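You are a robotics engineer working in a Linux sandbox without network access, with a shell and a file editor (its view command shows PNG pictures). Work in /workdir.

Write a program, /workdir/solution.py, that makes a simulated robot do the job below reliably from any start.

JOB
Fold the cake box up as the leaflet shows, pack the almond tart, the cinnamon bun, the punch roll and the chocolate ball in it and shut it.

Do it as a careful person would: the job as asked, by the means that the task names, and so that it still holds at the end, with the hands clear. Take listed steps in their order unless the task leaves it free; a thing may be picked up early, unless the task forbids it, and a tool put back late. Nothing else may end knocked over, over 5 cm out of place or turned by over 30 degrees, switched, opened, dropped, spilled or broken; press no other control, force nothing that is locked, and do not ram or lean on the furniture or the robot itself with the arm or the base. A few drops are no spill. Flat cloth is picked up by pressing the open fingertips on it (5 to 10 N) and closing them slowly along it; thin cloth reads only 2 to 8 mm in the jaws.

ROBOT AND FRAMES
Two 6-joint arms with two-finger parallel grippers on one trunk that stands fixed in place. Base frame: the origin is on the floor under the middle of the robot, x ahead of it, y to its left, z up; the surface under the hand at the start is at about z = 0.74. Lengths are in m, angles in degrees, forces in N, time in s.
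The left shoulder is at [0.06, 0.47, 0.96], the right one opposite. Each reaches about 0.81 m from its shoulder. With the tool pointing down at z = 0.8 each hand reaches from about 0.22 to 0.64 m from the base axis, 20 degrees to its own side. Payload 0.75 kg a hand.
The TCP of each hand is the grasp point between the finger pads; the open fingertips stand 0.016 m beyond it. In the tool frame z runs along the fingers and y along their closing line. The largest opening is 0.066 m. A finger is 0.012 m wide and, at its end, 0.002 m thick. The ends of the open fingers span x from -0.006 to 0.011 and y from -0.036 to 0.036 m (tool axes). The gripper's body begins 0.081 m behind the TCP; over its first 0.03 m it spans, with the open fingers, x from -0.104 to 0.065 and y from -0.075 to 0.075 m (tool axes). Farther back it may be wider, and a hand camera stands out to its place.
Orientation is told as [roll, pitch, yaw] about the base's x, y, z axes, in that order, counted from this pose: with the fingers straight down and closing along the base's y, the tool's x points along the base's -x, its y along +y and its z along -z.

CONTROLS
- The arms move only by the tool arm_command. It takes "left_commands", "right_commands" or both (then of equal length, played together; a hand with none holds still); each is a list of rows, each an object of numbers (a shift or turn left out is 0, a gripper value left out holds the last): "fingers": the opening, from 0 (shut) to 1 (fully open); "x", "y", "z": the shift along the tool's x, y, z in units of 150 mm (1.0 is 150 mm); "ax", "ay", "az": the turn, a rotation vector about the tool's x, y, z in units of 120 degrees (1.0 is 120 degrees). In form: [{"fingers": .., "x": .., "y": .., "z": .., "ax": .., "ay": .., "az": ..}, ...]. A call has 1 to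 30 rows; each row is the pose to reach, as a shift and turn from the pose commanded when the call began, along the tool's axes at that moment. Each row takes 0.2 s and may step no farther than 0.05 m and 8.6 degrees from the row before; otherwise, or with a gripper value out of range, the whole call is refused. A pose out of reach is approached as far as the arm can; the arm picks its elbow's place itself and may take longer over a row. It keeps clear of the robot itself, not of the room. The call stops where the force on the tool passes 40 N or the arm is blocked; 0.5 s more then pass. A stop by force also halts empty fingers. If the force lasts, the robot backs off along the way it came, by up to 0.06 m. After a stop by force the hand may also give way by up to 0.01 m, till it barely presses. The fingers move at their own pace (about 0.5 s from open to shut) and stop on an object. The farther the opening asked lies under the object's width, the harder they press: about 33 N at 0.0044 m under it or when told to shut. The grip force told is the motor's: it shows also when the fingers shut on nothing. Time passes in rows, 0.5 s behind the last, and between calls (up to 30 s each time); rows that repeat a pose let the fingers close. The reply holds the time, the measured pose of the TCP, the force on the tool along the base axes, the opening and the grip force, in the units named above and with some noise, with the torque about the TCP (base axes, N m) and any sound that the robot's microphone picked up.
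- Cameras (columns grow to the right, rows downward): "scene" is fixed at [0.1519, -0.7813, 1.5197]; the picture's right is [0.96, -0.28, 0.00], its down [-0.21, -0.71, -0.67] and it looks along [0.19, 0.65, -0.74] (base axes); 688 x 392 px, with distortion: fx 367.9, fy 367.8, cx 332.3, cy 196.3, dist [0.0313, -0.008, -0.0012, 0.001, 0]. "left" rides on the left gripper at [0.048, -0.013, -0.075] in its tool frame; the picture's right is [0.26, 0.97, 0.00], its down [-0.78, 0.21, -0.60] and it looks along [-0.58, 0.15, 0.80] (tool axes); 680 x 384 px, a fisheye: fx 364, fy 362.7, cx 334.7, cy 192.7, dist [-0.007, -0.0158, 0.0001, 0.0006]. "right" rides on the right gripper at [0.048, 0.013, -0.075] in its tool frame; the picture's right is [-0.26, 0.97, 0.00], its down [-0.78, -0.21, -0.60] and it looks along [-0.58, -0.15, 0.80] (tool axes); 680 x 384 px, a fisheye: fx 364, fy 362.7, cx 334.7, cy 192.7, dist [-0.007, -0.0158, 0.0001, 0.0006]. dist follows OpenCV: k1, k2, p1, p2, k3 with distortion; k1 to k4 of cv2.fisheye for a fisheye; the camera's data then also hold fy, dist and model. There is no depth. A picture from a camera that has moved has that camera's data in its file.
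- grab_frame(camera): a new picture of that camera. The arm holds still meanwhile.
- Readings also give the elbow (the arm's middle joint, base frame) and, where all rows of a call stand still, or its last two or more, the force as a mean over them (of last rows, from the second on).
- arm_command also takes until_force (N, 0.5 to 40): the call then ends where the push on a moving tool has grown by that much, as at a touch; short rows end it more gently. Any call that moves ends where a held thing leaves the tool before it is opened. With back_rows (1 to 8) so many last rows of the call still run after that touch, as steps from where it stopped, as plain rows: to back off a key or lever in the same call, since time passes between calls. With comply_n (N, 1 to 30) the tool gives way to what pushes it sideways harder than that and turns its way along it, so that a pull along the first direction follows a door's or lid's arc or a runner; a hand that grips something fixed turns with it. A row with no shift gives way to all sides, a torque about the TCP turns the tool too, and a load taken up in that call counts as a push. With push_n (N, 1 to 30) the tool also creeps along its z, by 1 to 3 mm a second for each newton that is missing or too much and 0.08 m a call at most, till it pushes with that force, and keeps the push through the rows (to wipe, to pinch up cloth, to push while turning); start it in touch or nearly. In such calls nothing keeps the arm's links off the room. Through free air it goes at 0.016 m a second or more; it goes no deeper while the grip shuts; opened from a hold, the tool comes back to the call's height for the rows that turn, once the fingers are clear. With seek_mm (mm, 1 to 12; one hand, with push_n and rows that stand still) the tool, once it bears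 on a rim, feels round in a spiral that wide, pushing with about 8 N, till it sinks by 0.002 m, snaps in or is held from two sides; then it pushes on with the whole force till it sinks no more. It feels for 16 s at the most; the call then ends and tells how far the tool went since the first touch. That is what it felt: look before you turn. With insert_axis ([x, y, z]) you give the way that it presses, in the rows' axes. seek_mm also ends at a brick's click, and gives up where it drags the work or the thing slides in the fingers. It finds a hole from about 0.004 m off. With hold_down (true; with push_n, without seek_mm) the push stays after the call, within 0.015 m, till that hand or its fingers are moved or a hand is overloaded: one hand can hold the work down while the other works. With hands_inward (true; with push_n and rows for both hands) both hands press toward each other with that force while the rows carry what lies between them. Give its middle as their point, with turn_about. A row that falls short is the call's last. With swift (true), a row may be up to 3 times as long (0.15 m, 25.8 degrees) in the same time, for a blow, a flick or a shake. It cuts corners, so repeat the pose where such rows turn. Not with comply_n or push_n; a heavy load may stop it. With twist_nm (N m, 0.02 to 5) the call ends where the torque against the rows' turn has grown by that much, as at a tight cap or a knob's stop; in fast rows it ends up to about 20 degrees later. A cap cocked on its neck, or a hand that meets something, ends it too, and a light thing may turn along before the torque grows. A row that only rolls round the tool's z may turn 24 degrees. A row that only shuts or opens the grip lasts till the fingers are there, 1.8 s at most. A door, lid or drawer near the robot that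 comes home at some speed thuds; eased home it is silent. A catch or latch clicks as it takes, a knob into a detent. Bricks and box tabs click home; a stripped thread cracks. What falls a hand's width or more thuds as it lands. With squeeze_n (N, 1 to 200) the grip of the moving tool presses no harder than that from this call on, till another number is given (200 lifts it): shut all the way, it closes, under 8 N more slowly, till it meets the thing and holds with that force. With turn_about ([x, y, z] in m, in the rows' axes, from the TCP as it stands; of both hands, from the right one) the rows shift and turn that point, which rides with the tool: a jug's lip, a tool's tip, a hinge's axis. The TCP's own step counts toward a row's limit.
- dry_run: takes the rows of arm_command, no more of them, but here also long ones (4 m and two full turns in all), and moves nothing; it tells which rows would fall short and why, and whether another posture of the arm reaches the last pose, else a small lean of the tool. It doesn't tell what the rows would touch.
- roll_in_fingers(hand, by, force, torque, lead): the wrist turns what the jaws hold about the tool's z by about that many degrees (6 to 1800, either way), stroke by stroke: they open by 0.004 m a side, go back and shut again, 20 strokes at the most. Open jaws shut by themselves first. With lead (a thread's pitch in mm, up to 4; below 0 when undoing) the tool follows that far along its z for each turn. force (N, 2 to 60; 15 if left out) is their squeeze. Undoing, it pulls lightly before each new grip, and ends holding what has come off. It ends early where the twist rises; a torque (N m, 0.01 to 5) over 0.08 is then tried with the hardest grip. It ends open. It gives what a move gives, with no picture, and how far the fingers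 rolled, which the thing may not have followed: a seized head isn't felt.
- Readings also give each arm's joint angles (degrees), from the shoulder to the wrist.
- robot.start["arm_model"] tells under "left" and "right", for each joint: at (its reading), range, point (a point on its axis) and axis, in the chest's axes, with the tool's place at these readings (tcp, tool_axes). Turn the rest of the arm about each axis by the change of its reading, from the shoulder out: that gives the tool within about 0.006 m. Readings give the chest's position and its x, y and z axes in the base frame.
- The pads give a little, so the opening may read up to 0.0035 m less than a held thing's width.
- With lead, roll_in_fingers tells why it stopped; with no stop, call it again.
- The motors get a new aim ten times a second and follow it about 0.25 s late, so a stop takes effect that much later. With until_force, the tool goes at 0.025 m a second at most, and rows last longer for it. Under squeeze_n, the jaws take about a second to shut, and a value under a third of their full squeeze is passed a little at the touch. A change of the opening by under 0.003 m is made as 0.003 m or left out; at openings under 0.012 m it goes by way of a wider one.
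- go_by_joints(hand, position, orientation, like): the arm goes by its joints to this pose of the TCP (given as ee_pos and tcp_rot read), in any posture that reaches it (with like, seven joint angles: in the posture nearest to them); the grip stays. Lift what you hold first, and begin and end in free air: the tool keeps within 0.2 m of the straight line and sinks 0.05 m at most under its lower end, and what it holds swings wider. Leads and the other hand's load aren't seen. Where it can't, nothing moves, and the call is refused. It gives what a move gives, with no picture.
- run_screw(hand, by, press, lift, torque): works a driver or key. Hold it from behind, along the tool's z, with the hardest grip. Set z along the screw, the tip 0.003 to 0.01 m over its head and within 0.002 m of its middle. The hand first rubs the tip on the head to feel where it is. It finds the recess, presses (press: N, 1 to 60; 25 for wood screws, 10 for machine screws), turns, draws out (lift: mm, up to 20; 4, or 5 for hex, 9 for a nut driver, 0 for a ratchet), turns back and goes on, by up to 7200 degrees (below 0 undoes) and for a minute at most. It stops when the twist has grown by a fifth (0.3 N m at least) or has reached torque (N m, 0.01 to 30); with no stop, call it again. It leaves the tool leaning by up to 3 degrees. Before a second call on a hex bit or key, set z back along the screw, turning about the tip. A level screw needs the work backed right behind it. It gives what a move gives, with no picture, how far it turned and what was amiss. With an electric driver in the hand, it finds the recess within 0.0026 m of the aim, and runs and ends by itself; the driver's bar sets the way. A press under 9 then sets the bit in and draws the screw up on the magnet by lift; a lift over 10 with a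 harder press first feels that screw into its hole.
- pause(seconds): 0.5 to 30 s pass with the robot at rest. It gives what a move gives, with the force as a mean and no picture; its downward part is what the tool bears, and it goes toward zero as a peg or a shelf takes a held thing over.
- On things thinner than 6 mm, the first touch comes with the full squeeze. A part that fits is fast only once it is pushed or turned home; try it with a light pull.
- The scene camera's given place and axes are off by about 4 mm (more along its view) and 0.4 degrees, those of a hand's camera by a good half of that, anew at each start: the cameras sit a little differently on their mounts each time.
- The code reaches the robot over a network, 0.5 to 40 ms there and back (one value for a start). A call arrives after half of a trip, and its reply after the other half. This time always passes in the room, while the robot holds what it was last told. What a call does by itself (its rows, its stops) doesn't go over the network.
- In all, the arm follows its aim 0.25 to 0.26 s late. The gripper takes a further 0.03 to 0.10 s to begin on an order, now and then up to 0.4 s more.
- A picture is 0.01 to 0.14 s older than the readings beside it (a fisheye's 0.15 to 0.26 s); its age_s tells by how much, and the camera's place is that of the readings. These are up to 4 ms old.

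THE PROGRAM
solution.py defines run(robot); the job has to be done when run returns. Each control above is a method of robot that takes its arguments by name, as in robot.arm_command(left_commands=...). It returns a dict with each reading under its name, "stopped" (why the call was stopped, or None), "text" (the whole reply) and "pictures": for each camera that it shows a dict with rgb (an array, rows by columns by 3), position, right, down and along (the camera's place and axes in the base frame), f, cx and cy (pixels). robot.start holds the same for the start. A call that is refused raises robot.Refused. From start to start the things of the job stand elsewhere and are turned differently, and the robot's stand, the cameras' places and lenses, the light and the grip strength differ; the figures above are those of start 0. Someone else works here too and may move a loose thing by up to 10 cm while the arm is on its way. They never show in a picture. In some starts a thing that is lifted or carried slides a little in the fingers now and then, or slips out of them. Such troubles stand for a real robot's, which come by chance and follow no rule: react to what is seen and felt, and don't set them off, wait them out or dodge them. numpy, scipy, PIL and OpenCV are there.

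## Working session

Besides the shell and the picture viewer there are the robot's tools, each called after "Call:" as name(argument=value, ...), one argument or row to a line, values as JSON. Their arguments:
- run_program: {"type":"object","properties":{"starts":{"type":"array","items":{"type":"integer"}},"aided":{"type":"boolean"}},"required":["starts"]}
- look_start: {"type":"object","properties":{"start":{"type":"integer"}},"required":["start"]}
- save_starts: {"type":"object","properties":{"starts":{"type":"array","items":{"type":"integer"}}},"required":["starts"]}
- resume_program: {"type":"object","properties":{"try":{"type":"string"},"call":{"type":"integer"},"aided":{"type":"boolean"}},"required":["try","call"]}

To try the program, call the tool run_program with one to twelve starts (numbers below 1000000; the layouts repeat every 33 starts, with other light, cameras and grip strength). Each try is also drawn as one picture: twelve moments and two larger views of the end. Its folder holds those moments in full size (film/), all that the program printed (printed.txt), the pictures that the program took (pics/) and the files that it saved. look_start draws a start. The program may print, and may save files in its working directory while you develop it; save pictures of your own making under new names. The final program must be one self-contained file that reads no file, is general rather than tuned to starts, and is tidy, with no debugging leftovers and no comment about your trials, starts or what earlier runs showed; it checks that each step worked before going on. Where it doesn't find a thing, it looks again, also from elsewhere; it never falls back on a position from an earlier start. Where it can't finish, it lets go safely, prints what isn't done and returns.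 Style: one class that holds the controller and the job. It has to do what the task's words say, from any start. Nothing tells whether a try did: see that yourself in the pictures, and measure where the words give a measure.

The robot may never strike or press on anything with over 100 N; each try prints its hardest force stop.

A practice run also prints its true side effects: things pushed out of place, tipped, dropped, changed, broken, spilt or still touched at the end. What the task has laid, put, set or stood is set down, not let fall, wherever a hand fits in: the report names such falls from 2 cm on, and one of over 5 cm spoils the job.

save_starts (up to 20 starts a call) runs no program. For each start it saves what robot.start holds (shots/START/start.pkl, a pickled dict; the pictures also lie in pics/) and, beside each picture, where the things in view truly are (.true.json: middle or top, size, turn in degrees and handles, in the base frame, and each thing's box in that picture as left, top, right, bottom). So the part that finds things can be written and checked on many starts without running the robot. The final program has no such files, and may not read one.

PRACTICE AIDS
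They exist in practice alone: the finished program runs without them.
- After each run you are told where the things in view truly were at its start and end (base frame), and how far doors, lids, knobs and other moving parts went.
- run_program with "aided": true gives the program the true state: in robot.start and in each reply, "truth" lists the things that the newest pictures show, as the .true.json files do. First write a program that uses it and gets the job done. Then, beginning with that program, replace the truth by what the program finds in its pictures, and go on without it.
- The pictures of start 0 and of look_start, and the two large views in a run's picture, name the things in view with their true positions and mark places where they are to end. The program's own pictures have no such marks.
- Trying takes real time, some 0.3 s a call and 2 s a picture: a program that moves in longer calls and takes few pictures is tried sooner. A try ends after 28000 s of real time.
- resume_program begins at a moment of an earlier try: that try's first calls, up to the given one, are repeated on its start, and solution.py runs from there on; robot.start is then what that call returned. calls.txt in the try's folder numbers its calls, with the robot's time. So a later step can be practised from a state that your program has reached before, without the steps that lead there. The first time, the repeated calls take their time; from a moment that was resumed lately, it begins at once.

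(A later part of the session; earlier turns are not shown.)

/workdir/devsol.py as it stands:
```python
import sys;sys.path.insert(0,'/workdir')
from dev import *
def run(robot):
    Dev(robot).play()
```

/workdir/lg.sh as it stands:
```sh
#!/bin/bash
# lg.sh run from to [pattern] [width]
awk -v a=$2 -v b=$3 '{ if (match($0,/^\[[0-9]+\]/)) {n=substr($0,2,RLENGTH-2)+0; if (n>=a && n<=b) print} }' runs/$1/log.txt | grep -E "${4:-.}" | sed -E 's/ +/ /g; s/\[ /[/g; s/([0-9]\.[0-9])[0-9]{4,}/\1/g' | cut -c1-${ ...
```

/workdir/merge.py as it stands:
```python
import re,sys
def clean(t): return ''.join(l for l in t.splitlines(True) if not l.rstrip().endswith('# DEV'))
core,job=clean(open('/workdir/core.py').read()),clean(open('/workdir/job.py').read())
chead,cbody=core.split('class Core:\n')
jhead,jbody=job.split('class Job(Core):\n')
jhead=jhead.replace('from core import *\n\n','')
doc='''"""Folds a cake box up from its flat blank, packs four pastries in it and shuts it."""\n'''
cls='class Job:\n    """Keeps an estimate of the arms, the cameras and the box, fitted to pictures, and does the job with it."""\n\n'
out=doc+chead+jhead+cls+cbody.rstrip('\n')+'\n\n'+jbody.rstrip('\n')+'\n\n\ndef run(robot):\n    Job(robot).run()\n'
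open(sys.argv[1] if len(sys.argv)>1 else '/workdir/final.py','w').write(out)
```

```bash
cd /workdir && ./lg.sh 099_start116 440 620 'sleeve 17|shut|ridge|off' 220 | sed -E 's/(heel.|ear.) -?[0-9]+ ?//g; s/\| box \[[^]]*\]//' | head -16;  ./lg.sh 099_start117 440 620 'sleeve 17|shut|ridge|off' 220 | sed -E 's/(heel.|ear.) -?[0-9]+ ?//g; s/\| box \[[^]]*\]//' | head; for s in 130 131; do ./lg.sh 099_start$s 780 1000 'bent|loose|lagged|flat|STOP' 400 | sed -E 's/(front|top|inner|side.|ear.|heel.|flap) -?[0-9]+ ?//g' | cut -c1-170 | head -12; done
```

```text
[510] sleeve 178 press -6: tips [27.1 -86.9 35.1] [26.9 -75.7 35.3] op 11.2 g 4.4 F [-0. -0. 0.]  0 front 90 top 37 inner 128 side+ 89 side- 90 
[511] shut: tips [26.7 -86.4 35.2] [26.7 -81.1 35.2] op 5.3 g 20.0 F [1. -6. 2.]  0 front 91 top 50 inner 129 side+ 89 side- 90 
[518] ridge 6.4: tips [-45.2 -97.3 56.8] [-45.2 -97.3 56.8] op 0.0 g 25.7 F [5. 5. 12.]  1 front 90 top 55 inner 124 side+ 89 side- 90 
[520] ridge 6.8: tips [-45.5 -97.6 56.2] [-45.5 -97.6 56.2] op 0.0 g 25.7 F [5. 5. 22.]  2 front 90 top 64 inner 116 back -2 side+ 89 side- 90 
[522] ridge 5.8: tips [-45.1 -98.2 54.1] [-45.1 -98.2 54.1] op 0.0 g 25.4 F [6. 7. 27.]  2 front 90 top 90 inner 90 back -3 side+ 89 side- 90 heard: click, cli
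[524] off: tips [44.4 -98.9 105. ] [44.2 -68.5 105.1] op 30.4 g 0.1 F [-1. 1. -4.]  0 front 90 top 89 inner 90 side+ 89 side- 90 
[555] sleeve 178 press 0: tips [24.8 -88.9 36.3] [24.8 -79. 36.5] op 9.9 g 0.0 F [4. -11. 2.]  0 front 90 top 89 inner 90 side+ 89 side- 90 
[556] shut: tips [24.8 -87. 36.5] [24.8 -81.1 36.5] op 5.9 g 17.2 F [3. -10. 2.]  0 front 90 top 89 inner 92 side+ 89 side- 90 
[564] ridge 8.0: tips [-47.5 -95.8 54.3] [-47.5 -95.8 54.3] op 0.0 g 25.6 F [6. 4. 13.]  0 front 90 top 89 inner 92 side+ 89 side- 90 
[567] ridge 7.4: tips [-47.1 -96.5 54. ] [-47.1 -96.5 54. ] op 0.0 g 26.0 F [6. 5. 20.]  0 front 90 top 89 inner 91 side+ 89 side- 90 
[569] ridge 7.9: tips [-47.4 -96.5 54. ] [-47.4 -96.5 54. ] op 0.0 g 25.2 F [5. 6. 28.]  1 front 90 top 90 inner 91 side+ 89 side- 90 
[571] ridge 7.6: tips [-47.6 -96.2 53.9] [-47.6 -96.2 53.9] op 0.0 g 25.5 F [10. 7. 32.]  1 front 90 top 90 inner 90 side+ 89 side- 90 
[578] off: tips [40.7 -117. 111.6] [40.9 -51. 111.7] op 66.0 g 0.0 F [-0. 3. -3.]  0 front 90 top 88 inner 91 side+ 89 side- 90 
[612] sleeve 178 press 0: tips [25.3 -88.5 37.1] [25.3 -79.6 37.3] op 8.9 g 0.2 F [2. -7. 1.]  0 front 90 top 88 inner 91 side+ 89 side- 90 
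[613] shut: tips [25.4 -87. 37.2] [25.5 -81.1 37.2] op 5.9 g 16.8 F [3. -10. 2.]  0 front 90 top 88 inner 92 side+ 89 side- 90 
[501] sleeve 178 press -5: tips [39.2 -84.7 35.6] [39.2 -74.8 35.7] op 9.9 g 3.3 F [5. -13. 1.]  2 front 90 top 42 inner 128 side+ 88 side- 88 
[502] shut: tips [39.2 -85. 33.3] [39.2 -79.7 33.3] op 5.3 g 16.9 F [5. -13. 1.]  1 front 90 top 52 inner 127 side+ 88 side- 88 
[510] ridge 7.1: tips [-36.4 -94.1 57.1] [-36.4 -94.1 57.1] op 0.0 g 14.4 F [4. 4. 12.]  1 front 90 top 55 inner 124 side+ 88 side- 88 
[512] ridge 7.4: tips [-36.7 -94.1 56.9] [-36.7 -94.1 56.9] op 0.0 g 14.4 F [3. 5. 20.]  1 front 90 top 56 inner 124 side+ 88 side- 88 
[514] ridge 7.0: tips [-36.8 -93.8 54.5] [-36.8 -93.8 54.5] op 0.0 g 13.8 F [3. 4. 25.]  1 front 90 top 90 inner 91 side+ 89 side- 89 heard: click, click
[516] off: tips [55.6 -99.8 98.3] [55.7 -70. 97.9] op 29.8 g 0.1 F [0. -1. -5.]  0 front 90 top 88 inner 91 side+ 89 side- 89 
[838] bent: tips [63.7 237.9 23.3] [63.1 237.9 22.8] op 0.8 g 25.6 F [5. -1. 7.] | box [413.4 -121.8 181.6] 0 wing+ 135
[839] loose: tips [58.3 238. 16.1] [53.4 238.1 12.1] op 6.3 g 6.9 F [-4. -1. 6.] | box [413.4 -121.8 181.6] 0 wing+ 153
[840] lagged: tips [65.5 239.4 12.8] [35.6 240. 9.3] op 30.2 g 0.5 F [-5. -2. 0.] | box [414.2 -121.8 182.1] 0 wing+ 152
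[841] flat 12: tips [64.1 239.6 6. ] [29.2 240.5 5.5] op 34.9 g 1.6 F [-3. -1. 8.] | box [414.2 -121.8 182.1] 0 wing+ 172
[962] bent: tips [-56.5 238.7 21.9] [-57. 238.7 22.5] op 0.8 g 32.7 F [-2. -3. 6.] | box [388.4 -48.1 158.3] 0 wing+ 91 wing- 135
[963] loose: tips [-51.5 238.3 17. ] [-54.4 238.3 19.4] op 3.8 g 7.0 F [-1. 3. 8.] | box [388.7 -47.8 158.2] 0 wing+ 91 wing- 144
[964] lagged: tips [-51.7 241.8 10.3] [-81.1 238.5 13.3] op 29.8 g 0.4 F [3. 6. 2.] | box [384.1 -41.3 152.6] 0 wing+ 91 wing- 89
[966] flat 7: tips [-46.8 243.4 4.4] [-80.4 239.9 4.1] op 33.8 g 0.1 F [4. 5. 2.] | box [383.1 -40.5 152.7] 0 wing+ 91 wing- 84
[980] bent: tips [-57.1 238.3 21.3] [-57.6 238.3 21.8] op 0.8 g 33.2 F [-0. -4. 4.] | box [384.8 -47.1 158.6] 0 wing+ 91 wing- 135
[981] loose: tips [-52.8 238.3 16.5] [-55.7 238.4 19. ] op 3.8 g 7.5 F [-1. 6. 9.] | box [385.1 -45.8 158.5] 0 wing+ 91 wing- 143
[982] lagged: tips [-51.6 245.2 9.6] [-81.5 242.2 12.6] op 30.2 g 0.5 F [3. 5. 3.] | box [378.9 -37. 153.7] 0 wing+ 91 wing- 89
[983] flat 12: tips [-45.6 245.9 3.7] [-79.4 242.6 3.6] op 34.0 g 0.0 F [3. 6. 5.] | box [378.5 -36.9 153.8] 0 wing+ 91 wing- 87
[791] bent: tips [57.5 238.5 22.6] [57. 238.4 22. ] op 0.8 g 32.5 F [5. 0. 4.] | box [409.7 -119.8 180.6] 0 wing+ 134
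[792] loose: tips [53.3 238.6 16.9] [49.3 238.6 13.7] op 5.1 g 6.5 F [0. -1. 5.] | box [409.7 -119.8 180.6] 0 wing+ 149
[793] lagged: tips [81. 239.5 12.2] [50.8 242.3 8.5] op 30.5 g 0.0 F [-7. 0. -4.] | box [414. -116.1 185.2] 0 wing+ 90
[797] flat -2: tips [82.7 239. 5.3] [48.6 242.6 5.2] op 34.3 g 0.1 F [-1. -0. -5.] | box [416.1 -115.4 186. ] 0 wing+ 82
[811] bent: tips [57.4 237.2 22.1] [56.8 237.2 21.6] op 0.8 g 33.1 F [5. -0. 5.] | box [411.7 -125.6 180.4] 0 wing+ 134
[812] loose: tips [52.4 237.2 16.1] [48. 237.3 12.5] op 5.7 g 7.3 F [-3. -1. 4.] | box [411.7 -125.6 180.4] 0 wing+ 150
[813] lagged: tips [61.2 239. 13.1] [31.5 239.9 9.5] op 30.0 g 0.8 F [-6. -1. -1.] | box [412.7 -125.8 181.4] 0 wing+ 148
[814] flat 12: tips [59. 238.7 5.1] [24.3 239.8 4.6] op 34.8 g 2.2 F [-2. -0. 8.] | box [412.7 -125.8 181.4] 0 wing+ 172
[933] bent: tips [-61.2 237. 22.7] [-61.8 237. 23.2] op 0.8 g 33.1 F [2. -1. 10.] | box [397.2 -48.7 156.7] 0 wing+ 92 wing- 136
[934] loose: tips [-54.8 237. 15.1] [-58.6 237. 18.3] op 4.9 g 7.0 F [-1. 3. 7.] | box [397.7 -47.6 156.6] 0 wing+ 92 wing- 148
[935] lagged: tips [-57.8 239.7 9.3] [-87.6 236.1 12.4] op 30.2 g 0.5 F [2. 6. 2.] | box [391.2 -42.4 151. ] 0 wing+ 92 wing- 90
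[939] flat -3: tips [-52.7 240.7 3.7] [-86.8 236.9 3.5] op 34.3 g 0.1 F [2. 3. 1.] | box [390. -41. 151.3] 0 wing+ 92 wing- 86
```

```bash
cd /workdir && wc -l core.py job.py dev.py devsol.py merge.py && cat core.py
```

```text
   672 core.py
  1128 job.py
   110 dev.py
     4 devsol.py
    10 merge.py
  1924 total
import re
from contextlib import suppress
from functools import partial
from itertools import product

import cv2
import numpy as np
from scipy.ndimage import map_coordinates
from scipy.spatial.transform import Rotation

# Lengths are in millimetres and angles in degrees, except in calls to the robot.
TABLE = 740.0
HANDS = ('left', 'right')
SIDE = {'right': 1, 'left': -1}
DOWN = np.diag([-1.0, 1.0, -1.0])
EX, EY, EZ = np.eye(3)
SHOULDER = {hand: np.array([60.0, -470.0 * s, 960.0]) for hand, s in SIDE.items()}

# The arm: upper arm (forward, up), forearm, wrist to TCP.
UPPER, FORE, HAND = np.array([59.6, 0.0, 300.0]), 300.0, 199.7
TIP = np.array([3.7, 0.0, 16.0])
# Silhouette lines of the finger nearer to the hand camera and of the farther one.
FINGER_LINES = np.array([
    [[[9, 4.4, 14], [14, 18.1, -14]], [[7, -0.2, 16], [1.5, -0.25, 16]], [[-1.45, 0, 14], [-3.95, 0, -14]]],
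    [[[9, 5.6, 14], [14, 20.5, -14]], [[7, -0.25, 16], [1.5, -0.25, 16]], [[-1.15, 0, 14], [-7.0, 0, -14]]]])


class Trouble(Exception):
    """A step could not be done."""


class Stopped(Trouble):
    """A move was cut short."""


def mirrored(half):
    return half + [(-x, y) for x, y in half[::-1]]


def blank():
    """The panels of the box: name -> (parent, point on the crease, crease axis, outline), lying flat.

    The origin is the middle of the floor; y runs towards the lid and x towards the right side.
    """
    panels = {
        'floor': (None, (0, 0), (1, 0), mirrored([(83.5, -87.1), (83.5, 87.1)])),
        'front': ('floor', (0, -87.1), (-1, 0), mirrored([(84.3, -139.2), (84.3, -87.1)])),
        'top': ('front', (0, -139.2), (-1, 0), mirrored([(81.3, -143.9), (82.5, -139.2)])),
        'inner': ('top', (0, -143.9), (-1, 0), mirrored(
            [(29.5, -194.5), (30.5, -196.2), (62, -196.2), (63, -194.5), (78.5, -194.5), (81.3, -143.9)])),
        'back': ('floor', (0, 87.1), (1, 0), mirrored([(83, 87.1), (83, 139.3)])),
        'lid': ('back', (0, 139.3), (1, 0), mirrored([(80.3, 139.3), (80.3, 307)])),
        'flap': ('lid', (0, 307), (1, 0), mirrored([(75, 307), (64, 352.4)])),
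    }
    for s, tag in ((1, '+'), (-1, '-')):
        for name, parent, point, axis, outline in (
                ('side', 'floor', (83.5, 0), (0, -s), [(83.5, -84.7), (135.6, -84.7), (135.6, 84.7), (83.5, 84.7)]),
                ('ear', 'side' + tag, (110, -84.7), (-1, 0),
                 [(86, -144.4), (124.5, -144.4), (134.5, -126), (134.5, -84.7), (86, -84.7)]),
                ('heel', 'side' + tag, (110, 84.7), (1, 0),
                 [(86.3, 84.7), (134.5, 84.7), (134.5, 122.5), (124.3, 142), (86.3, 142)]),
                ('wing', 'lid', (80.3, 222), (0, -s),
                 [(80.3, 143.8), (88, 146.5), (96, 152), (110.3, 168), (124.3, 192), (124.3, 284.6), (80.3, 302)])):
            panels[name + tag] = (parent, (s * point[0], point[1]), axis, [(s * x, y) for x, y in outline][::s])
    return panels


PANELS = blank()
NAMES = list(PANELS)
MAP_CORNER, MAP_SHAPE, MAP_STEP = np.array([200.0, -100.0]), (54, 58), 10.0
SLOTS = [[(s * 28, -84), (s * 28, -80.3), (s * 64.5, -80.3), (s * 64.5, -84)][::s] for s in (1, -1)]

# Layout of the estimated state: for each arm its joint offsets, base shift and camera mount;
# the scene camera's mount; the box's place (x, y, yaw) and its creases; the error of one picture.
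ARM = {'left': 0, 'right': 15}
SCENE, BOX, SHOT, SIZE = 30, 36, 53, 59
CREASE = {name: BOX + 2 + i for i, name in enumerate(NAMES) if i}


def turn(axis, angle=None):
    """Rotation matrix about a unit axis, or of a rotation vector."""
    axis = np.asarray(axis, float)
    return cv2.Rodrigues(np.radians(axis if angle is None else axis * angle))[0]


def turn_vector(R):
    return Rotation.from_matrix(R).as_rotvec(degrees=True)


def unit(v):
    v = np.asarray(v, float)
    return v / (np.linalg.norm(v, axis=-1, keepdims=True) + 1e-12)


def wrap(angle):
    return (angle + 180) % 360 - 180


def chain(hand, q):
    """TCP, tool axes and the (point, axis) of each joint at joint angles q."""
    s = SIDE[hand]
    shoulder = SHOULDER[hand]
    A = turn(EZ, s * q[0])
    elbow = shoulder + A @ turn(EY, q[1]) @ UPPER
    F = A @ turn(EY, q[1] + q[2])
    wrist = elbow + FORE * F[:, 2]
    G = F @ turn(EZ, s * q[3])
    R = G @ turn(EY, q[4]) @ turn(EZ, s * q[5])
    joints = [(shoulder, s * EZ), (shoulder, A[:, 1]), (elbow, A[:, 1]),
              (wrist, s * F[:, 2]), (wrist, G[:, 1]), (wrist, s * R[:, 2])]
    return wrist + HAND * R[:, 2], R, joints


def solve(hand, p, R, like=None):
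    """Joint angles of a tool pose, in the wrist posture nearest to `like`; None out of reach."""
    s = SIDE[hand]
    w = p - HAND * R[:, 2] - SHOULDER[hand]
    d, upper = np.linalg.norm(w), np.linalg.norm(UPPER)
    if not 60 < d < upper + FORE:
        return None
    heading, slope = np.degrees([np.arctan2(w[1], w[0]), np.arctan2(np.hypot(w[0], w[1]), w[2])])
    lift = slope - np.degrees(np.arccos((upper ** 2 + d * d - FORE ** 2) / (2 * upper * d))
                              + np.arctan2(UPPER[0], UPPER[2]))
    fore = slope + np.degrees(np.arccos((FORE ** 2 + d * d - upper ** 2) / (2 * FORE * d)))
    M = (turn(EZ, heading) @ turn(EY, fore)).T @ R
    bend, roll = np.degrees([np.arccos(np.clip(M[2, 2], -1, 1)), np.arctan2(M[1, 2], M[0, 2])])
    if abs(roll) > 145 if like is None else abs(wrap(s * roll - like[3])) > 90:
        bend, roll = -bend, wrap(roll + 180)
    N = (turn(EZ, roll) @ turn(EY, bend)).T @ M
    return np.array([s * heading, lift, fore - lift, s * roll, bend, s * np.degrees(np.arctan2(N[1, 0], N[0, 0]))])


def stretch(hand, p, R=DOWN):
    """How far the wrist is from the shoulder at a tool pose, or when the tool points down at a place on the table."""
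    return np.linalg.norm(np.r_[p, TABLE + 20][:3] - HAND * R[:, 2] - SHOULDER[hand])


def servo_error(hand, q, press=0.0):
    """How far each joint sags past its command while the tool presses down, and how far friction holds it back."""
    p, R, joints = chain(hand, q)
    shoulder, elbow, wrist = joints[0][0], joints[2][0], joints[3][0]
    weights = [(shoulder + 0.65 * (elbow - shoulder), 8.8, 1), (elbow + 0.6 * (wrist - elbow), 8.3, 2),
               (wrist + R @ [-8, 0, 90], 7.4, 5), (p + R @ TIP, -press, 5)]
    load = np.array([sum(w * (a[1] * (c[0] - o[0]) - a[0] * (c[1] - o[1])) for c, w, k in weights if k >= j) / 1000
                     for j, (o, a) in enumerate(joints)])
    return load * [0, 0.152, 0.145, 0.85, 0.8, 0], np.array([0.24, 0.3 + 0.055 * abs(load[1]), 0.46, 0.15, 0.1, 0.38])


def project(lens, position, axes, points):
    """Pixels of points for a camera at `position` whose `axes` are its right, down and along."""
    x, y, z = np.moveaxis((points - position) @ axes, -1, 0)
    k = lens['dist']
    if lens['model'] == 'fisheye':
        r = np.hypot(x, y) + 1e-9
        t = np.arctan2(r, z)
        scale = t * np.polyval([k[3], k[2], k[1], k[0], 1], t * t) / r
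        u, v, unseen = x * scale, y * scale, t > 1.35
    else:
        x, y = x / np.maximum(z, 1), y / np.maximum(z, 1)
        r = x * x + y * y
        scale = np.polyval([k[4], k[1], k[0], 1], r)
        u = x * scale + 2 * k[2] * x * y + k[3] * (r + 2 * x * x)
        v = y * scale + 2 * k[3] * x * y + k[2] * (r + 2 * y * y)
        unseen = r > 2.5
    pixels = np.stack([u * lens['f'] + lens['cx'], v * lens['fy'] + lens['cy']], -1)
    pixels[unseen] = -1000
    return pixels


def panel_frames(x):
    """For each panel the rotation and shift that take its flat coordinates to the base frame."""
    frames = {'floor': (turn(EZ, x[BOX + 2]), np.array([x[BOX], x[BOX + 1], TABLE + 1]))}
    for name in NAMES[1:]:
        parent, point, axis, _ = PANELS[name]
        R, t = frames[parent]
        folded = R @ turn([*axis, 0], x[CREASE[name]])
        frames[name] = folded, t + (R - folded) @ [*point, 0]
    return frames


def inside(outline, points):
    a = np.asarray(outline, float)
    b = np.roll(a, -1, 0)
    x, y = points[:, :1], points[:, 1:2]
    spans = (a[:, 1] > y) != (b[:, 1] > y)
    return (spans & (x < a[:, 0] + (y - a[:, 1]) * (b[:, 0] - a[:, 0]) / (b[:, 1] - a[:, 1] + 1e-9))).sum(1) % 2 == 1


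def first_hit(frames, origin, points):
    """Distance along the rays from origin through the points to the nearest card, and that panel's index."""
    rays = unit(points - origin)
    depth, which = np.full(len(rays), np.inf), np.full(len(rays), -1)
    for i, name in enumerate(NAMES):
        R, t = frames[name]
        o, d = (origin - t) @ R, rays @ R
        s = -o[2] / np.where(abs(d[:, 2]) < 1e-9, 1e-9, d[:, 2])
        at = o[:2] + s[:, None] * d[:, :2]
        hit = (s > 0) & (s < depth) & inside(PANELS[name][3], at)
        if not i:
            hit &= ~inside(SLOTS[0], at) & ~inside(SLOTS[1], at)
        depth[hit], which[hit] = s[hit], i
    return depth, which


def edge_samples(step=5.0):
    """Points along all panel edges: panel index, flat place, direction and inward normal."""
    index, place, along = [], [], []
    for i, outline in list(enumerate(p[3] for p in PANELS.values())) + [(0, s) for s in SLOTS]:
        corners = np.array(outline, float)
        for a, b in zip(corners, np.roll(corners, -1, 0)):
            length = np.linalg.norm(b - a)
            count = int((length - 3) / step)
            for k in range(count):
                index.append(i)
                place.append([*(a + unit(b - a) * (1.5 + (length - 3) * (k + 0.5) / count)), 0])
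                along.append([*unit(b - a), 0])
    return np.array(index), np.array(place), np.array(along), np.cross(EZ, along)


EDGE_PANEL, EDGE_PLACE, EDGE_ALONG, EDGE_INWARD = edge_samples()


def ramp(values, low, high):
    return np.clip((values - low) / (high - low), 0, 1).astype(np.float32)


def filled(image, size):
    """The image with all hollows narrower than `size` filled up."""
    return cv2.morphologyEx(np.float32(image), cv2.MORPH_CLOSE, np.ones((size, size)))


def pastry_looks(name, u, v):
    """The height of a pastry's outline, and (colour, weight, region) of what is seen at places (u, v) around it."""
    r, oval, side = np.hypot(u, v), np.hypot(u / 27.5, v / 19.5), abs(v) < 10
    return {
        'almond tart': (21, [('crust', 1.4, abs(oval - 1) < 0.06), ('crust', -1.8, oval < 0.8), ('dark', -2, oval < 0.8),
                             ('green', -2, oval < 0.8), ('orange', -1, oval < 0.8)]),
        'cinnamon bun': (17, [('swirled', 0.7, r < 25), ('orange', 0.35, r < 25), ('orange', -1, abs(r - 34) < 4)]),
        'punch roll': (17, [('green', 0.8, side & (abs(u) < 19)), ('dark', 0.2, side & (abs(abs(u) - 27) < 5)),
                            ('green', -1, (abs(abs(v) - 19) < 4) & (abs(u) < 25))]),
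        'chocolate ball': (12, [('speckled', 1.1, r < 16), ('speckled', -1, abs(r - 28) < 4), ('orange', -0.6, r < 16)]),
    }[name]


class Core:
    def __init__(self, robot):
        self.robot = robot
        self.reading = robot.start
        self.x = np.zeros(SIZE)
        arm = [1, 0.7, 0.7, 3, 3, 4, 6, 6, 4, 0.9, 0.9, 3.4, 0.25, 0.25, 0.25]
        self.P = np.diag(np.square(arm * 2 + [4, 4, 10, 0.5, 0.5, 0.5] + [15, 15, 3] + [0.01] * 14 + [1] * 6))
        self.goal = {hand: self.joints(hand) for hand in HANDS}
        self.aim = {hand: q - servo_error(hand, q)[0] for hand, q in self.goal.items()}
        self.way = {hand: np.zeros(6) for hand in HANDS}
        self.press = {hand: 0.0 for hand in HANDS}
        self.gap = {hand: 66.0 for hand in HANDS}
        self.merit = self.clicks = 0
        self.places, self.doubted = {}, np.zeros(2)
        self.pale, self.table = np.zeros(MAP_SHAPE, np.uint8), np.zeros((1, 2), np.float32)
        self.layout = None
        self.calls = 0  # DEV

    # ---- where the hands and cameras truly are

    def joints(self, hand):
        r = self.reading
        R = Rotation.from_euler('xyz', r[hand + '_tcp_rot'], degrees=True).as_matrix() @ DOWN
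        told = np.delete(r[hand + '_joint angles'], 2)
        q = solve(hand, 1000 * np.array(r[hand + '_ee_pos']), R, told)
        return told if q is None or abs(q - told).max() > 0.5 else q

    def tool(self, hand, q=None, x=None):
        x = (self.x if x is None else x)[ARM[hand]:]
        p, R, _ = chain(hand, (self.joints(hand) if q is None else q) + x[:6])
        return p + x[6:9], R

    def joints_for(self, hand, p, R, like=None):
        x = self.x[ARM[hand]:]
        q = solve(hand, p - x[6:9], R, like)
        return None if q is None else q - x[:6]

    def opening(self, hand):
        return 1000 * self.reading[hand + '_opening']

    @staticmethod
    def mount(hand, x):
        """Place and axes of a hand's camera in its tool frame."""
        s, x = SIDE[hand], x[ARM[hand]:]
        axes = np.array([[-0.2560 * s, -0.7757, -0.5768], [0.9667, -0.2054 * s, -0.1527 * s], [0, -0.5967, 0.8025]])
        return np.array([48, 12.45 * s, -74.6]) + axes @ x[9:12], axes @ turn(x[12:15])

    def camera(self, shot, x=None):
        x = self.x if x is None else x
        if shot['name'] == 'scene':
            axes = np.c_[shot['right'], shot['down'], shot['along']]
            return 1000 * np.array(shot['position']) + axes @ x[SCENE:SCENE + 3], axes @ turn(x[SCENE + 3:SCENE + 6])
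        p, R = self.tool(shot['name'], shot['joints'], x)
        place, axes = self.mount(shot['name'], x)
        return p + R @ place + x[SHOT:SHOT + 3], turn(x[SHOT + 3:SHOT + 6]) @ R @ axes

    def call(self, control, **arguments):
        self.calls += 1  # DEV
        try:
            reply = getattr(self.robot, control)(**arguments)
        except self.robot.Refused as refusal:
            self.log('REFUSED', control, refusal)  # DEV
            raise Stopped(str(refusal)) from refusal
        if 'time' in reply:
            self.reading = reply
        self.clicks += ''.join(re.findall('heard:.*', reply['text'])).count('click')
        self.reply = reply if control != 'dry_run' else self.reply  # DEV
        return reply

    def photo(self, name):
        if name != 'scene':
            self.call('pause', seconds=0.5)
        shot = dict(self.call('grab_frame', camera=name)['pictures'][name], name=name)
        if name != 'scene':
            shot['joints'], shot['opening'] = self.joints(name), self.opening(name)
        self.x[SHOT:] = 0
        self.P[SHOT:], self.P[:, SHOT:] = 0, 0
        self.P[SHOT:, SHOT:] = np.diag(np.square([0.5] * 3 + [0.12] * 3))
        return shot

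    # ---- fitting the model to pictures

    def fit(self, shot, find_edges, rounds=7, free=None):
        """Updates the state from the edges in one picture; returns the share of the expected edges that agree.

        find_edges(x) gives a function from a state to pixels, the edges' normals there, and a search along those.
        """
        x, P = self.x.copy(), self.P.copy()
        information = np.linalg.inv(self.P)
< truncated lines 341-437 >
...    far_out = first_hit(frames, eye, points - 2.2 * gap)[1]
            uv = project(shot, eye, axes, points)
            seen = (own == EDGE_PANEL) & (abs(facing) > 0.1) & (uv > 3).all(1) & (uv < [width_ - 4, height - 4]).all(1)
            outline = (behind < 0) & (far_out < 0)
            # In front of flat card an upright panel shows as darker.
            level = np.array([abs(frames[n][0][2, 2]) for n in NAMES])
            overlap = (behind >= 0) & (far_out == behind) & (depth_out > distance + 8) & (level[behind] > level[EDGE_PANEL] + 0.4)
            use = seen & (outline | overlap) & np.isin(EDGE_PANEL, [NAMES.index(n) for n in panels])
            panel, place, outline = EDGE_PANEL[use], place[use], outline[use]
            normal = unit(project(shot, eye, axes, points[use] + 0.1 * along[use]) - uv[use]) @ [[0, -1], [1, 0]]
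            normal *= np.sign(((project(shot, eye, axes, (points + gap)[use]) - uv[use]) * normal).sum(1))[:, None]

            def pixels(state):
                moved = panel_frames(state)
                turned = np.array([moved[n][0] for n in NAMES])[panel]
                at = np.einsum('nij,nj->ni', turned, place) + np.array([moved[n][1] for n in NAMES])[panel]
                return project(shot, *self.camera(shot, state), at)

            def search(here, width):
                def rise(image):
                    values = self.profiles(image, here, normal)[1]
                    return values[:, 6:] - values[:, :-6]
                steps, hidden = self.profiles(dark, here, normal, outside=1.0)
                score = np.where(outline[:, None], np.minimum(rise(brown), -rise(blue)), -rise(light))
                score[(hidden[:, 6:] > 0) | (hidden[:, :-6] > 0)] = 0
                clear = hidden[:, abs(steps) < 3].max(1, initial=0) == 0
                return *self.best_step(steps[3:-3], score, width, 0.08), clear * np.where(outline, 1, 0.4)
            return pixels, normal, search
        return find_edges

    def fit_box(self, shot):
        return self.fit(shot, self.box_edges(shot))

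    def from_above(self, shot, corner, shape, step, height=0.0):
        """The picture as it falls on a level plane, in rows along x and columns along y; black where unseen."""
        grid = np.moveaxis(np.indices(shape), 0, -1) * step + corner
        uv = project(shot, *self.camera(shot), np.dstack([grid, np.full(shape, TABLE + height)])).astype(np.float32)
        return cv2.remap(shot['rgb'], uv[..., 0], uv[..., 1], cv2.INTER_LINEAR).astype(np.float32)

    def spot_box(self, shot, reach, yaws, guess):
        """Searches a picture for the box as it is folded; returns its (x, y, yaw) and the share of its area that speaks for it."""
        x, eye, step, half = self.x.copy(), self.camera(shot)[0], 6.0, 75
        x[[CREASE[name] for name in guess]] = list(guess.values())
        corner, size = x[BOX:BOX + 2] - reach - half * step, int(2 * reach / step) + 2 * half + 1
        view = self.from_above(shot, corner, (size, size), step)
        light, brown = view.mean(2), np.log((view[..., 0] + 4) / (view[..., 2] + 4))
        bright = np.percentile(light[light > 0], 95) if light.any() else 1.0
        brown -= np.percentile(brown[light >= min(0.7 * bright, light.max())], 20)
        card = (np.clip((brown - 0.22) / 0.12, -1, 1) * ((light > 0.4 * bright) & (brown < 0.75))).astype(np.float32)
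        found = []
        for x[BOX + 2] in yaws:
            shape = np.zeros((2 * half + 1,) * 2, np.uint8)
            for name, (R, t) in panel_frames(x).items():
                rays = np.array(PANELS[name][3]) @ R[:, :2].T + t - eye
                shadow = eye[:2] + rays[:, :2] * (TABLE - eye[2]) / np.minimum(rays[:, 2:], -20) - x[BOX:BOX + 2]
                cv2.fillPoly(shape, [np.int32((shadow[:, ::-1] / step + half) * 16)], 1, shift=4)
            pattern = 2 * shape.astype(np.float32) - cv2.dilate(shape, np.ones((11, 11)))
            _, score, _, (column, row) = cv2.minMaxLoc(cv2.matchTemplate(card, pattern, cv2.TM_CCORR))
            found.append((np.r_[corner + (np.array([row, column]) + half) * step, x[BOX + 2]], score / abs(pattern).sum()))
        return max(found, key=lambda fit: fit[1])

    def colours(self, shot, corner, shape, step, height):
        """Maps of how well each place on a level plane shows each colour, measured against the pale table."""
        rgb = shot['rgb'][::4, ::4].reshape(-1, 3) + 4.0
        rgb = rgb[rgb.mean(1) > 0.65 * np.percentile(rgb.mean(1), 95)]
        brown = rgb[:, 0] / rgb[:, 2]
        white = np.median(rgb[brown <= np.percentile(brown, 50)], 0)
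        view = (self.from_above(shot, corner, shape, step, height) + 4) / white
        red, brown, light = np.log(view[..., 0] / view[..., 1]), np.log(view[..., 0] / view[..., 2]), view.max(2)
        shade = light / np.maximum(filled(light, 31), 0.3)
        low, high = -filled(-shade, 5), filled(shade, 5)
        orange = ramp(brown + filled(-brown, 41), 0.3, 0.55) * ramp(brown, 0.7, 0.95) * ramp(red, 0.2, 0.3) * ramp(light, 0.12, 0.25)
        return {'orange': filled(orange, 3), 'swirled': filled(orange * ramp(cv2.blur(high - low, (5, 5)), 0.03, 0.08), 3),
                'crust': ramp(red - cv2.erode(np.float32(red), np.ones((5, 5))), 0.08, 0.2) * ramp(light, 0.2, 0.35),
                'green': ramp(red, -0.1, -0.22) * ramp(light, 0.12, 0.25),
                'speckled': ramp((high - low) / (low + 0.1), 0.25, 0.6) * ramp(low, 0.55, 0.4),
                'dark': ramp(shade, 0.5, 0.35)}

    def map_table(self, shot):
        """Adds what a picture shows of the pale table to its outline."""
        rgb = shot['rgb'][::4, ::4].reshape(-1, 3) + 4.0
        white = np.median(rgb[rgb[:, 2] >= np.percentile(rgb[:, 2], 92)], 0)
        view = (self.from_above(shot, MAP_CORNER, MAP_SHAPE, MAP_STEP) + 4) / white
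        self.pale |= (view[..., 2] > 0.6) & (view[..., 0] < 1.25 * view[..., 2])
        patches = cv2.findContours(cv2.morphologyEx(self.pale, cv2.MORPH_OPEN, np.ones((3, 3))), cv2.RETR_EXTERNAL, cv2.CHAIN_APPROX_SIMPLE)[0]
        if patches:
            points = MAP_CORNER + MAP_STEP * max(patches, key=cv2.contourArea)[:, 0, ::-1]
            self.table = cv2.convexHull(np.float32(np.vstack([points, self.x[BOX:BOX + 2]])))

    def on_table(self, point):
        """How far a point lies inside the table's edge."""
        return cv2.pointPolygonTest(self.table, np.float32(point[:2]), True)

    def spot_pastry(self, shot, name, middle, reach):
        """Searches a picture for a pastry around a place; returns its (x, y, yaw) and a score of up to 1."""
        step, half = 1.5, 28
        grid = (np.indices((2 * half + 1,) * 2) - half) * step
        corner, size = middle[:2] - reach - half * step, int(2 * reach / step) + 2 * half + 1
        colours = self.colours(shot, corner, (size, size), step, pastry_looks(name, 0, 0)[0])
        yaws, scores = np.arange(0, 180, 180 if name in ('cinnamon bun', 'chocolate ball') else 12), []
        for yaw in yaws:
            regions = pastry_looks(name, *np.tensordot(turn(EZ, -yaw)[:2, :2], grid, 1))[1]
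            score = sum(weight * cv2.matchTemplate(colours[colour], np.float32(region / region.sum()), cv2.TM_CCORR)
                        for colour, weight, region in regions)
            scores.append(cv2.GaussianBlur(score, (0, 0), 0.8))
        scores = np.array(scores)
        best = np.unravel_index(scores.argmax(), scores.shape)
        places = np.moveaxis(np.indices(scores.shape[1:]), 0, -1)
        weights = np.maximum(scores - scores[best] + 0.1, 0) * (abs(places - best[1:]).max(2) < 6)
        centre = (weights.sum(0)[..., None] * places).sum((0, 1)) / weights.sum()
        yaw = np.angle(weights.sum((1, 2)) @ np.exp(2j * np.radians(yaws)), deg=True) / 2
        return np.r_[corner + (centre + half) * step, yaw], float(scores[best])

    def loosen(self, shift=0.0, yaw=0.0):
        standing = [(i, 1.5) for i in CREASE.values() if abs(self.x[i]) > 8 and self.P[i, i] < 9]
        for i, sigma in [(BOX, shift), (BOX + 1, shift), (BOX + 2, yaw)] + standing:
            self.P[i, i] += sigma ** 2

    def expect(self, name, angle, sigma):
        i = CREASE[name]
        self.x[i] = angle
        self.P[i], self.P[:, i] = 0, 0
        self.P[i, i] = sigma ** 2

    # ---- moving

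    def jump(self, hand, q):
        """Goes by the joints to these angles, which also fixes the pose commanded."""
        way = np.sign(q - self.joints(hand))
        sag, friction = servo_error(hand, q)
        aim = q - sag + friction * way
        p, R, _ = chain(hand, aim)
        position, orientation = np.round(p / 1000, 5), Rotation.from_matrix(R @ DOWN).as_euler('xyz', degrees=True)
        stopped = self.call('go_by_joints', hand=hand, position=position.tolist(), orientation=orientation.tolist(),
                            like=np.insert(q, 2, 0).tolist())['stopped']
        self.aim[hand], self.way[hand], self.goal[hand] = aim, way, q
        if stopped:
            self.note('JUMPSTOP ' + stopped[:150] + str(q) + str(self.joints(hand)), hand)  # DEV
            self.halt([hand], stopped)

    def halt(self, hands, reason):
        """Gives up what the hands were doing."""
        for hand in hands:
            q = self.goal[hand] = self.joints(hand)
            self.aim[hand] = q - servo_error(hand, q)[0]
            self.way[hand], self.press[hand], self.gap[hand] = np.zeros(6), 0.0, self.opening(hand)
        raise Stopped(reason)

    def row(self, hand, aim, opening=None):
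        """A row of a command that takes a hand to these joint angles and this opening."""
        (p0, R0, _), (p, R, _) = chain(hand, self.aim[hand]), chain(hand, aim)
        values = [*((p - p0) @ R0 / 150).tolist(), *(turn_vector(R0.T @ R) / 120).tolist()]
        if opening is not None:
            values.append(float(np.clip(opening / 66, 0, 1)))
        return dict(zip(('x', 'y', 'z', 'ax', 'ay', 'az', 'fingers'), values))

    def reaches(self, hand, p, R):
        """Whether a hand can take a pose with some room to spare, and with its wrist well bent."""
        q = self.joints_for(hand, p - 4 * EX, R)
        if q is None or abs(q[3]) > 100 or q[4] < 14 or abs(q[5]) > 165 or stretch(hand, p, R) > 585:
            return False
        with suppress(Stopped):
            return p[0] > 340 or 'no clear posture' not in self.call('dry_run', **{hand + '_commands': [self.row(hand, q)]})['text']

    def send(self, plans, again=4, **options):
        """Plays rows of (joint aims, opening in mm or None) for one or both hands."""
        steps = {hand: [] for hand in plans}
        for hand, plan in plans.items():
            last = self.aim[hand]
            for aim, opening in plan:
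                (p0, R0, _), (p, R, _) = chain(hand, last), chain(hand, aim)
                parts = int(max(np.linalg.norm(p - p0) / 46, np.linalg.norm(turn_vector(R0.T @ R)) / 8.2)) + 1
                steps[hand] += [(last + (aim - last) * (k + 1) / parts, opening) for k in range(parts)]
                last = aim
        count = max(map(len, steps.values()))
        for first in range(0, count, 30):
            commands = {}
            for hand, plan in steps.items():
                rows = [plan[min(k, len(plan) - 1)] for k in range(first, min(first + 30, count))]
                commands[hand + '_commands'] = [self.row(hand, *row) for row in rows]
                self.aim[hand] = rows[-1][0]
            reply = self.call('arm_command', **commands, **options)
            stopped = reply['stopped'] or ''.join(re.findall('out of reach.*', reply['text']))
            if not stopped:
                continue
            self.note('STOP ' + stopped[:150], hand)  # DEV
            for hand in plans:
                q = self.joints(hand)
                self.aim[hand] = q - servo_error(hand, q)[0]
            # When card slips in the jaws or they let go of it, the robot drops its command: it is given again.
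            row = re.search(r'row (\d+)', stopped)
            if row and again and ('left the tool' in stopped or 'short by 0.0 m' in stopped):
                done = first + int(row.group(1)) - 1
                rest = {hand: plan[min(done, len(plan) - 1):] for hand, plan in steps.items()}
                return self.send(rest, again - 1, **options)
            self.halt(plans, stopped)

    def plan(self, hand, poses, speed=25.0, spin=6.5, press=0.0, jaws=66.0, steady=False):
        """Rows that take the tool through (TCP, axes, opening) poses, making up for sag and friction."""
        q, rows = self.goal[hand], []
        p0, R0 = self.tool(hand, q)
        way, before, told, pressed = self.way[hand], self.gap[hand], self.gap[hand], self.press[hand]
        for p, R, opening in poses:
            twist = turn_vector(R @ R0.T)
            opening = before if opening is None else opening
            count = int(np.ceil(max(1, np.linalg.norm(p - p0) / speed, np.linalg.norm(twist) / spin,
                                    abs(press - pressed) / 6, abs(opening - before) / jaws)))
            end = self.joints_for(hand, p, R, q)
            if steady and end is not None:
                count = max(count, int(abs(wrap(end - q)).max() / 4) + 1)
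            for t in np.arange(1, count + 1) / count:
                new = self.joints_for(hand, p0 + t * (p - p0), turn(twist * t) @ R0, q)
                if new is None:
                    raise Trouble('a place is out of reach')
                way = np.where((abs(new - q) > 0.02) & (not steady), np.sign(new - q), way)
                q = new
                sag, friction = servo_error(hand, q, pressed + t * (press - pressed))
                # The jaws take no step under 3 mm.
                gap = before + t * (opening - before)
                if min(abs(gap - told), abs(gap - opening)) > 3.05 or t == 1:
                    told = gap
                rows.append((q - sag + friction * way, told))
            p0, R0, before, pressed = p, R, opening, press
        self.goal[hand], self.way[hand], self.press[hand], self.gap[hand] = q, way, press, before
        return rows

    def move(self, hand, poses, speed=25.0, spin=6.5, press=0.0, jaws=66.0, steady=False, wait=0, **options):
        rows = self.plan(hand, poses, speed, spin, press, jaws, steady)
        self.send({hand: rows + rows[-1:] * wait}, **options)

    def trim(self, hand, tolerance=0.7, tries=4):
        """Nudges the joints until the tool has come to its goal."""
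        goal = self.goal[hand]
        friction = servo_error(hand, goal)[1]
        for _ in range(tries):
            error = goal - self.joints(hand)
            off = abs(error) * [9, 9, 6, 3.5, 3.5, 1] > 0.6 * tolerance
            if not off.any():
                break
            way = np.where(off, np.sign(error), self.way[hand])
            aim = self.aim[hand] + off * error + 0.8 * friction * (way - self.way[hand])
            self.way[hand] = way
            self.send({hand: [(aim, None)] * 2})
```

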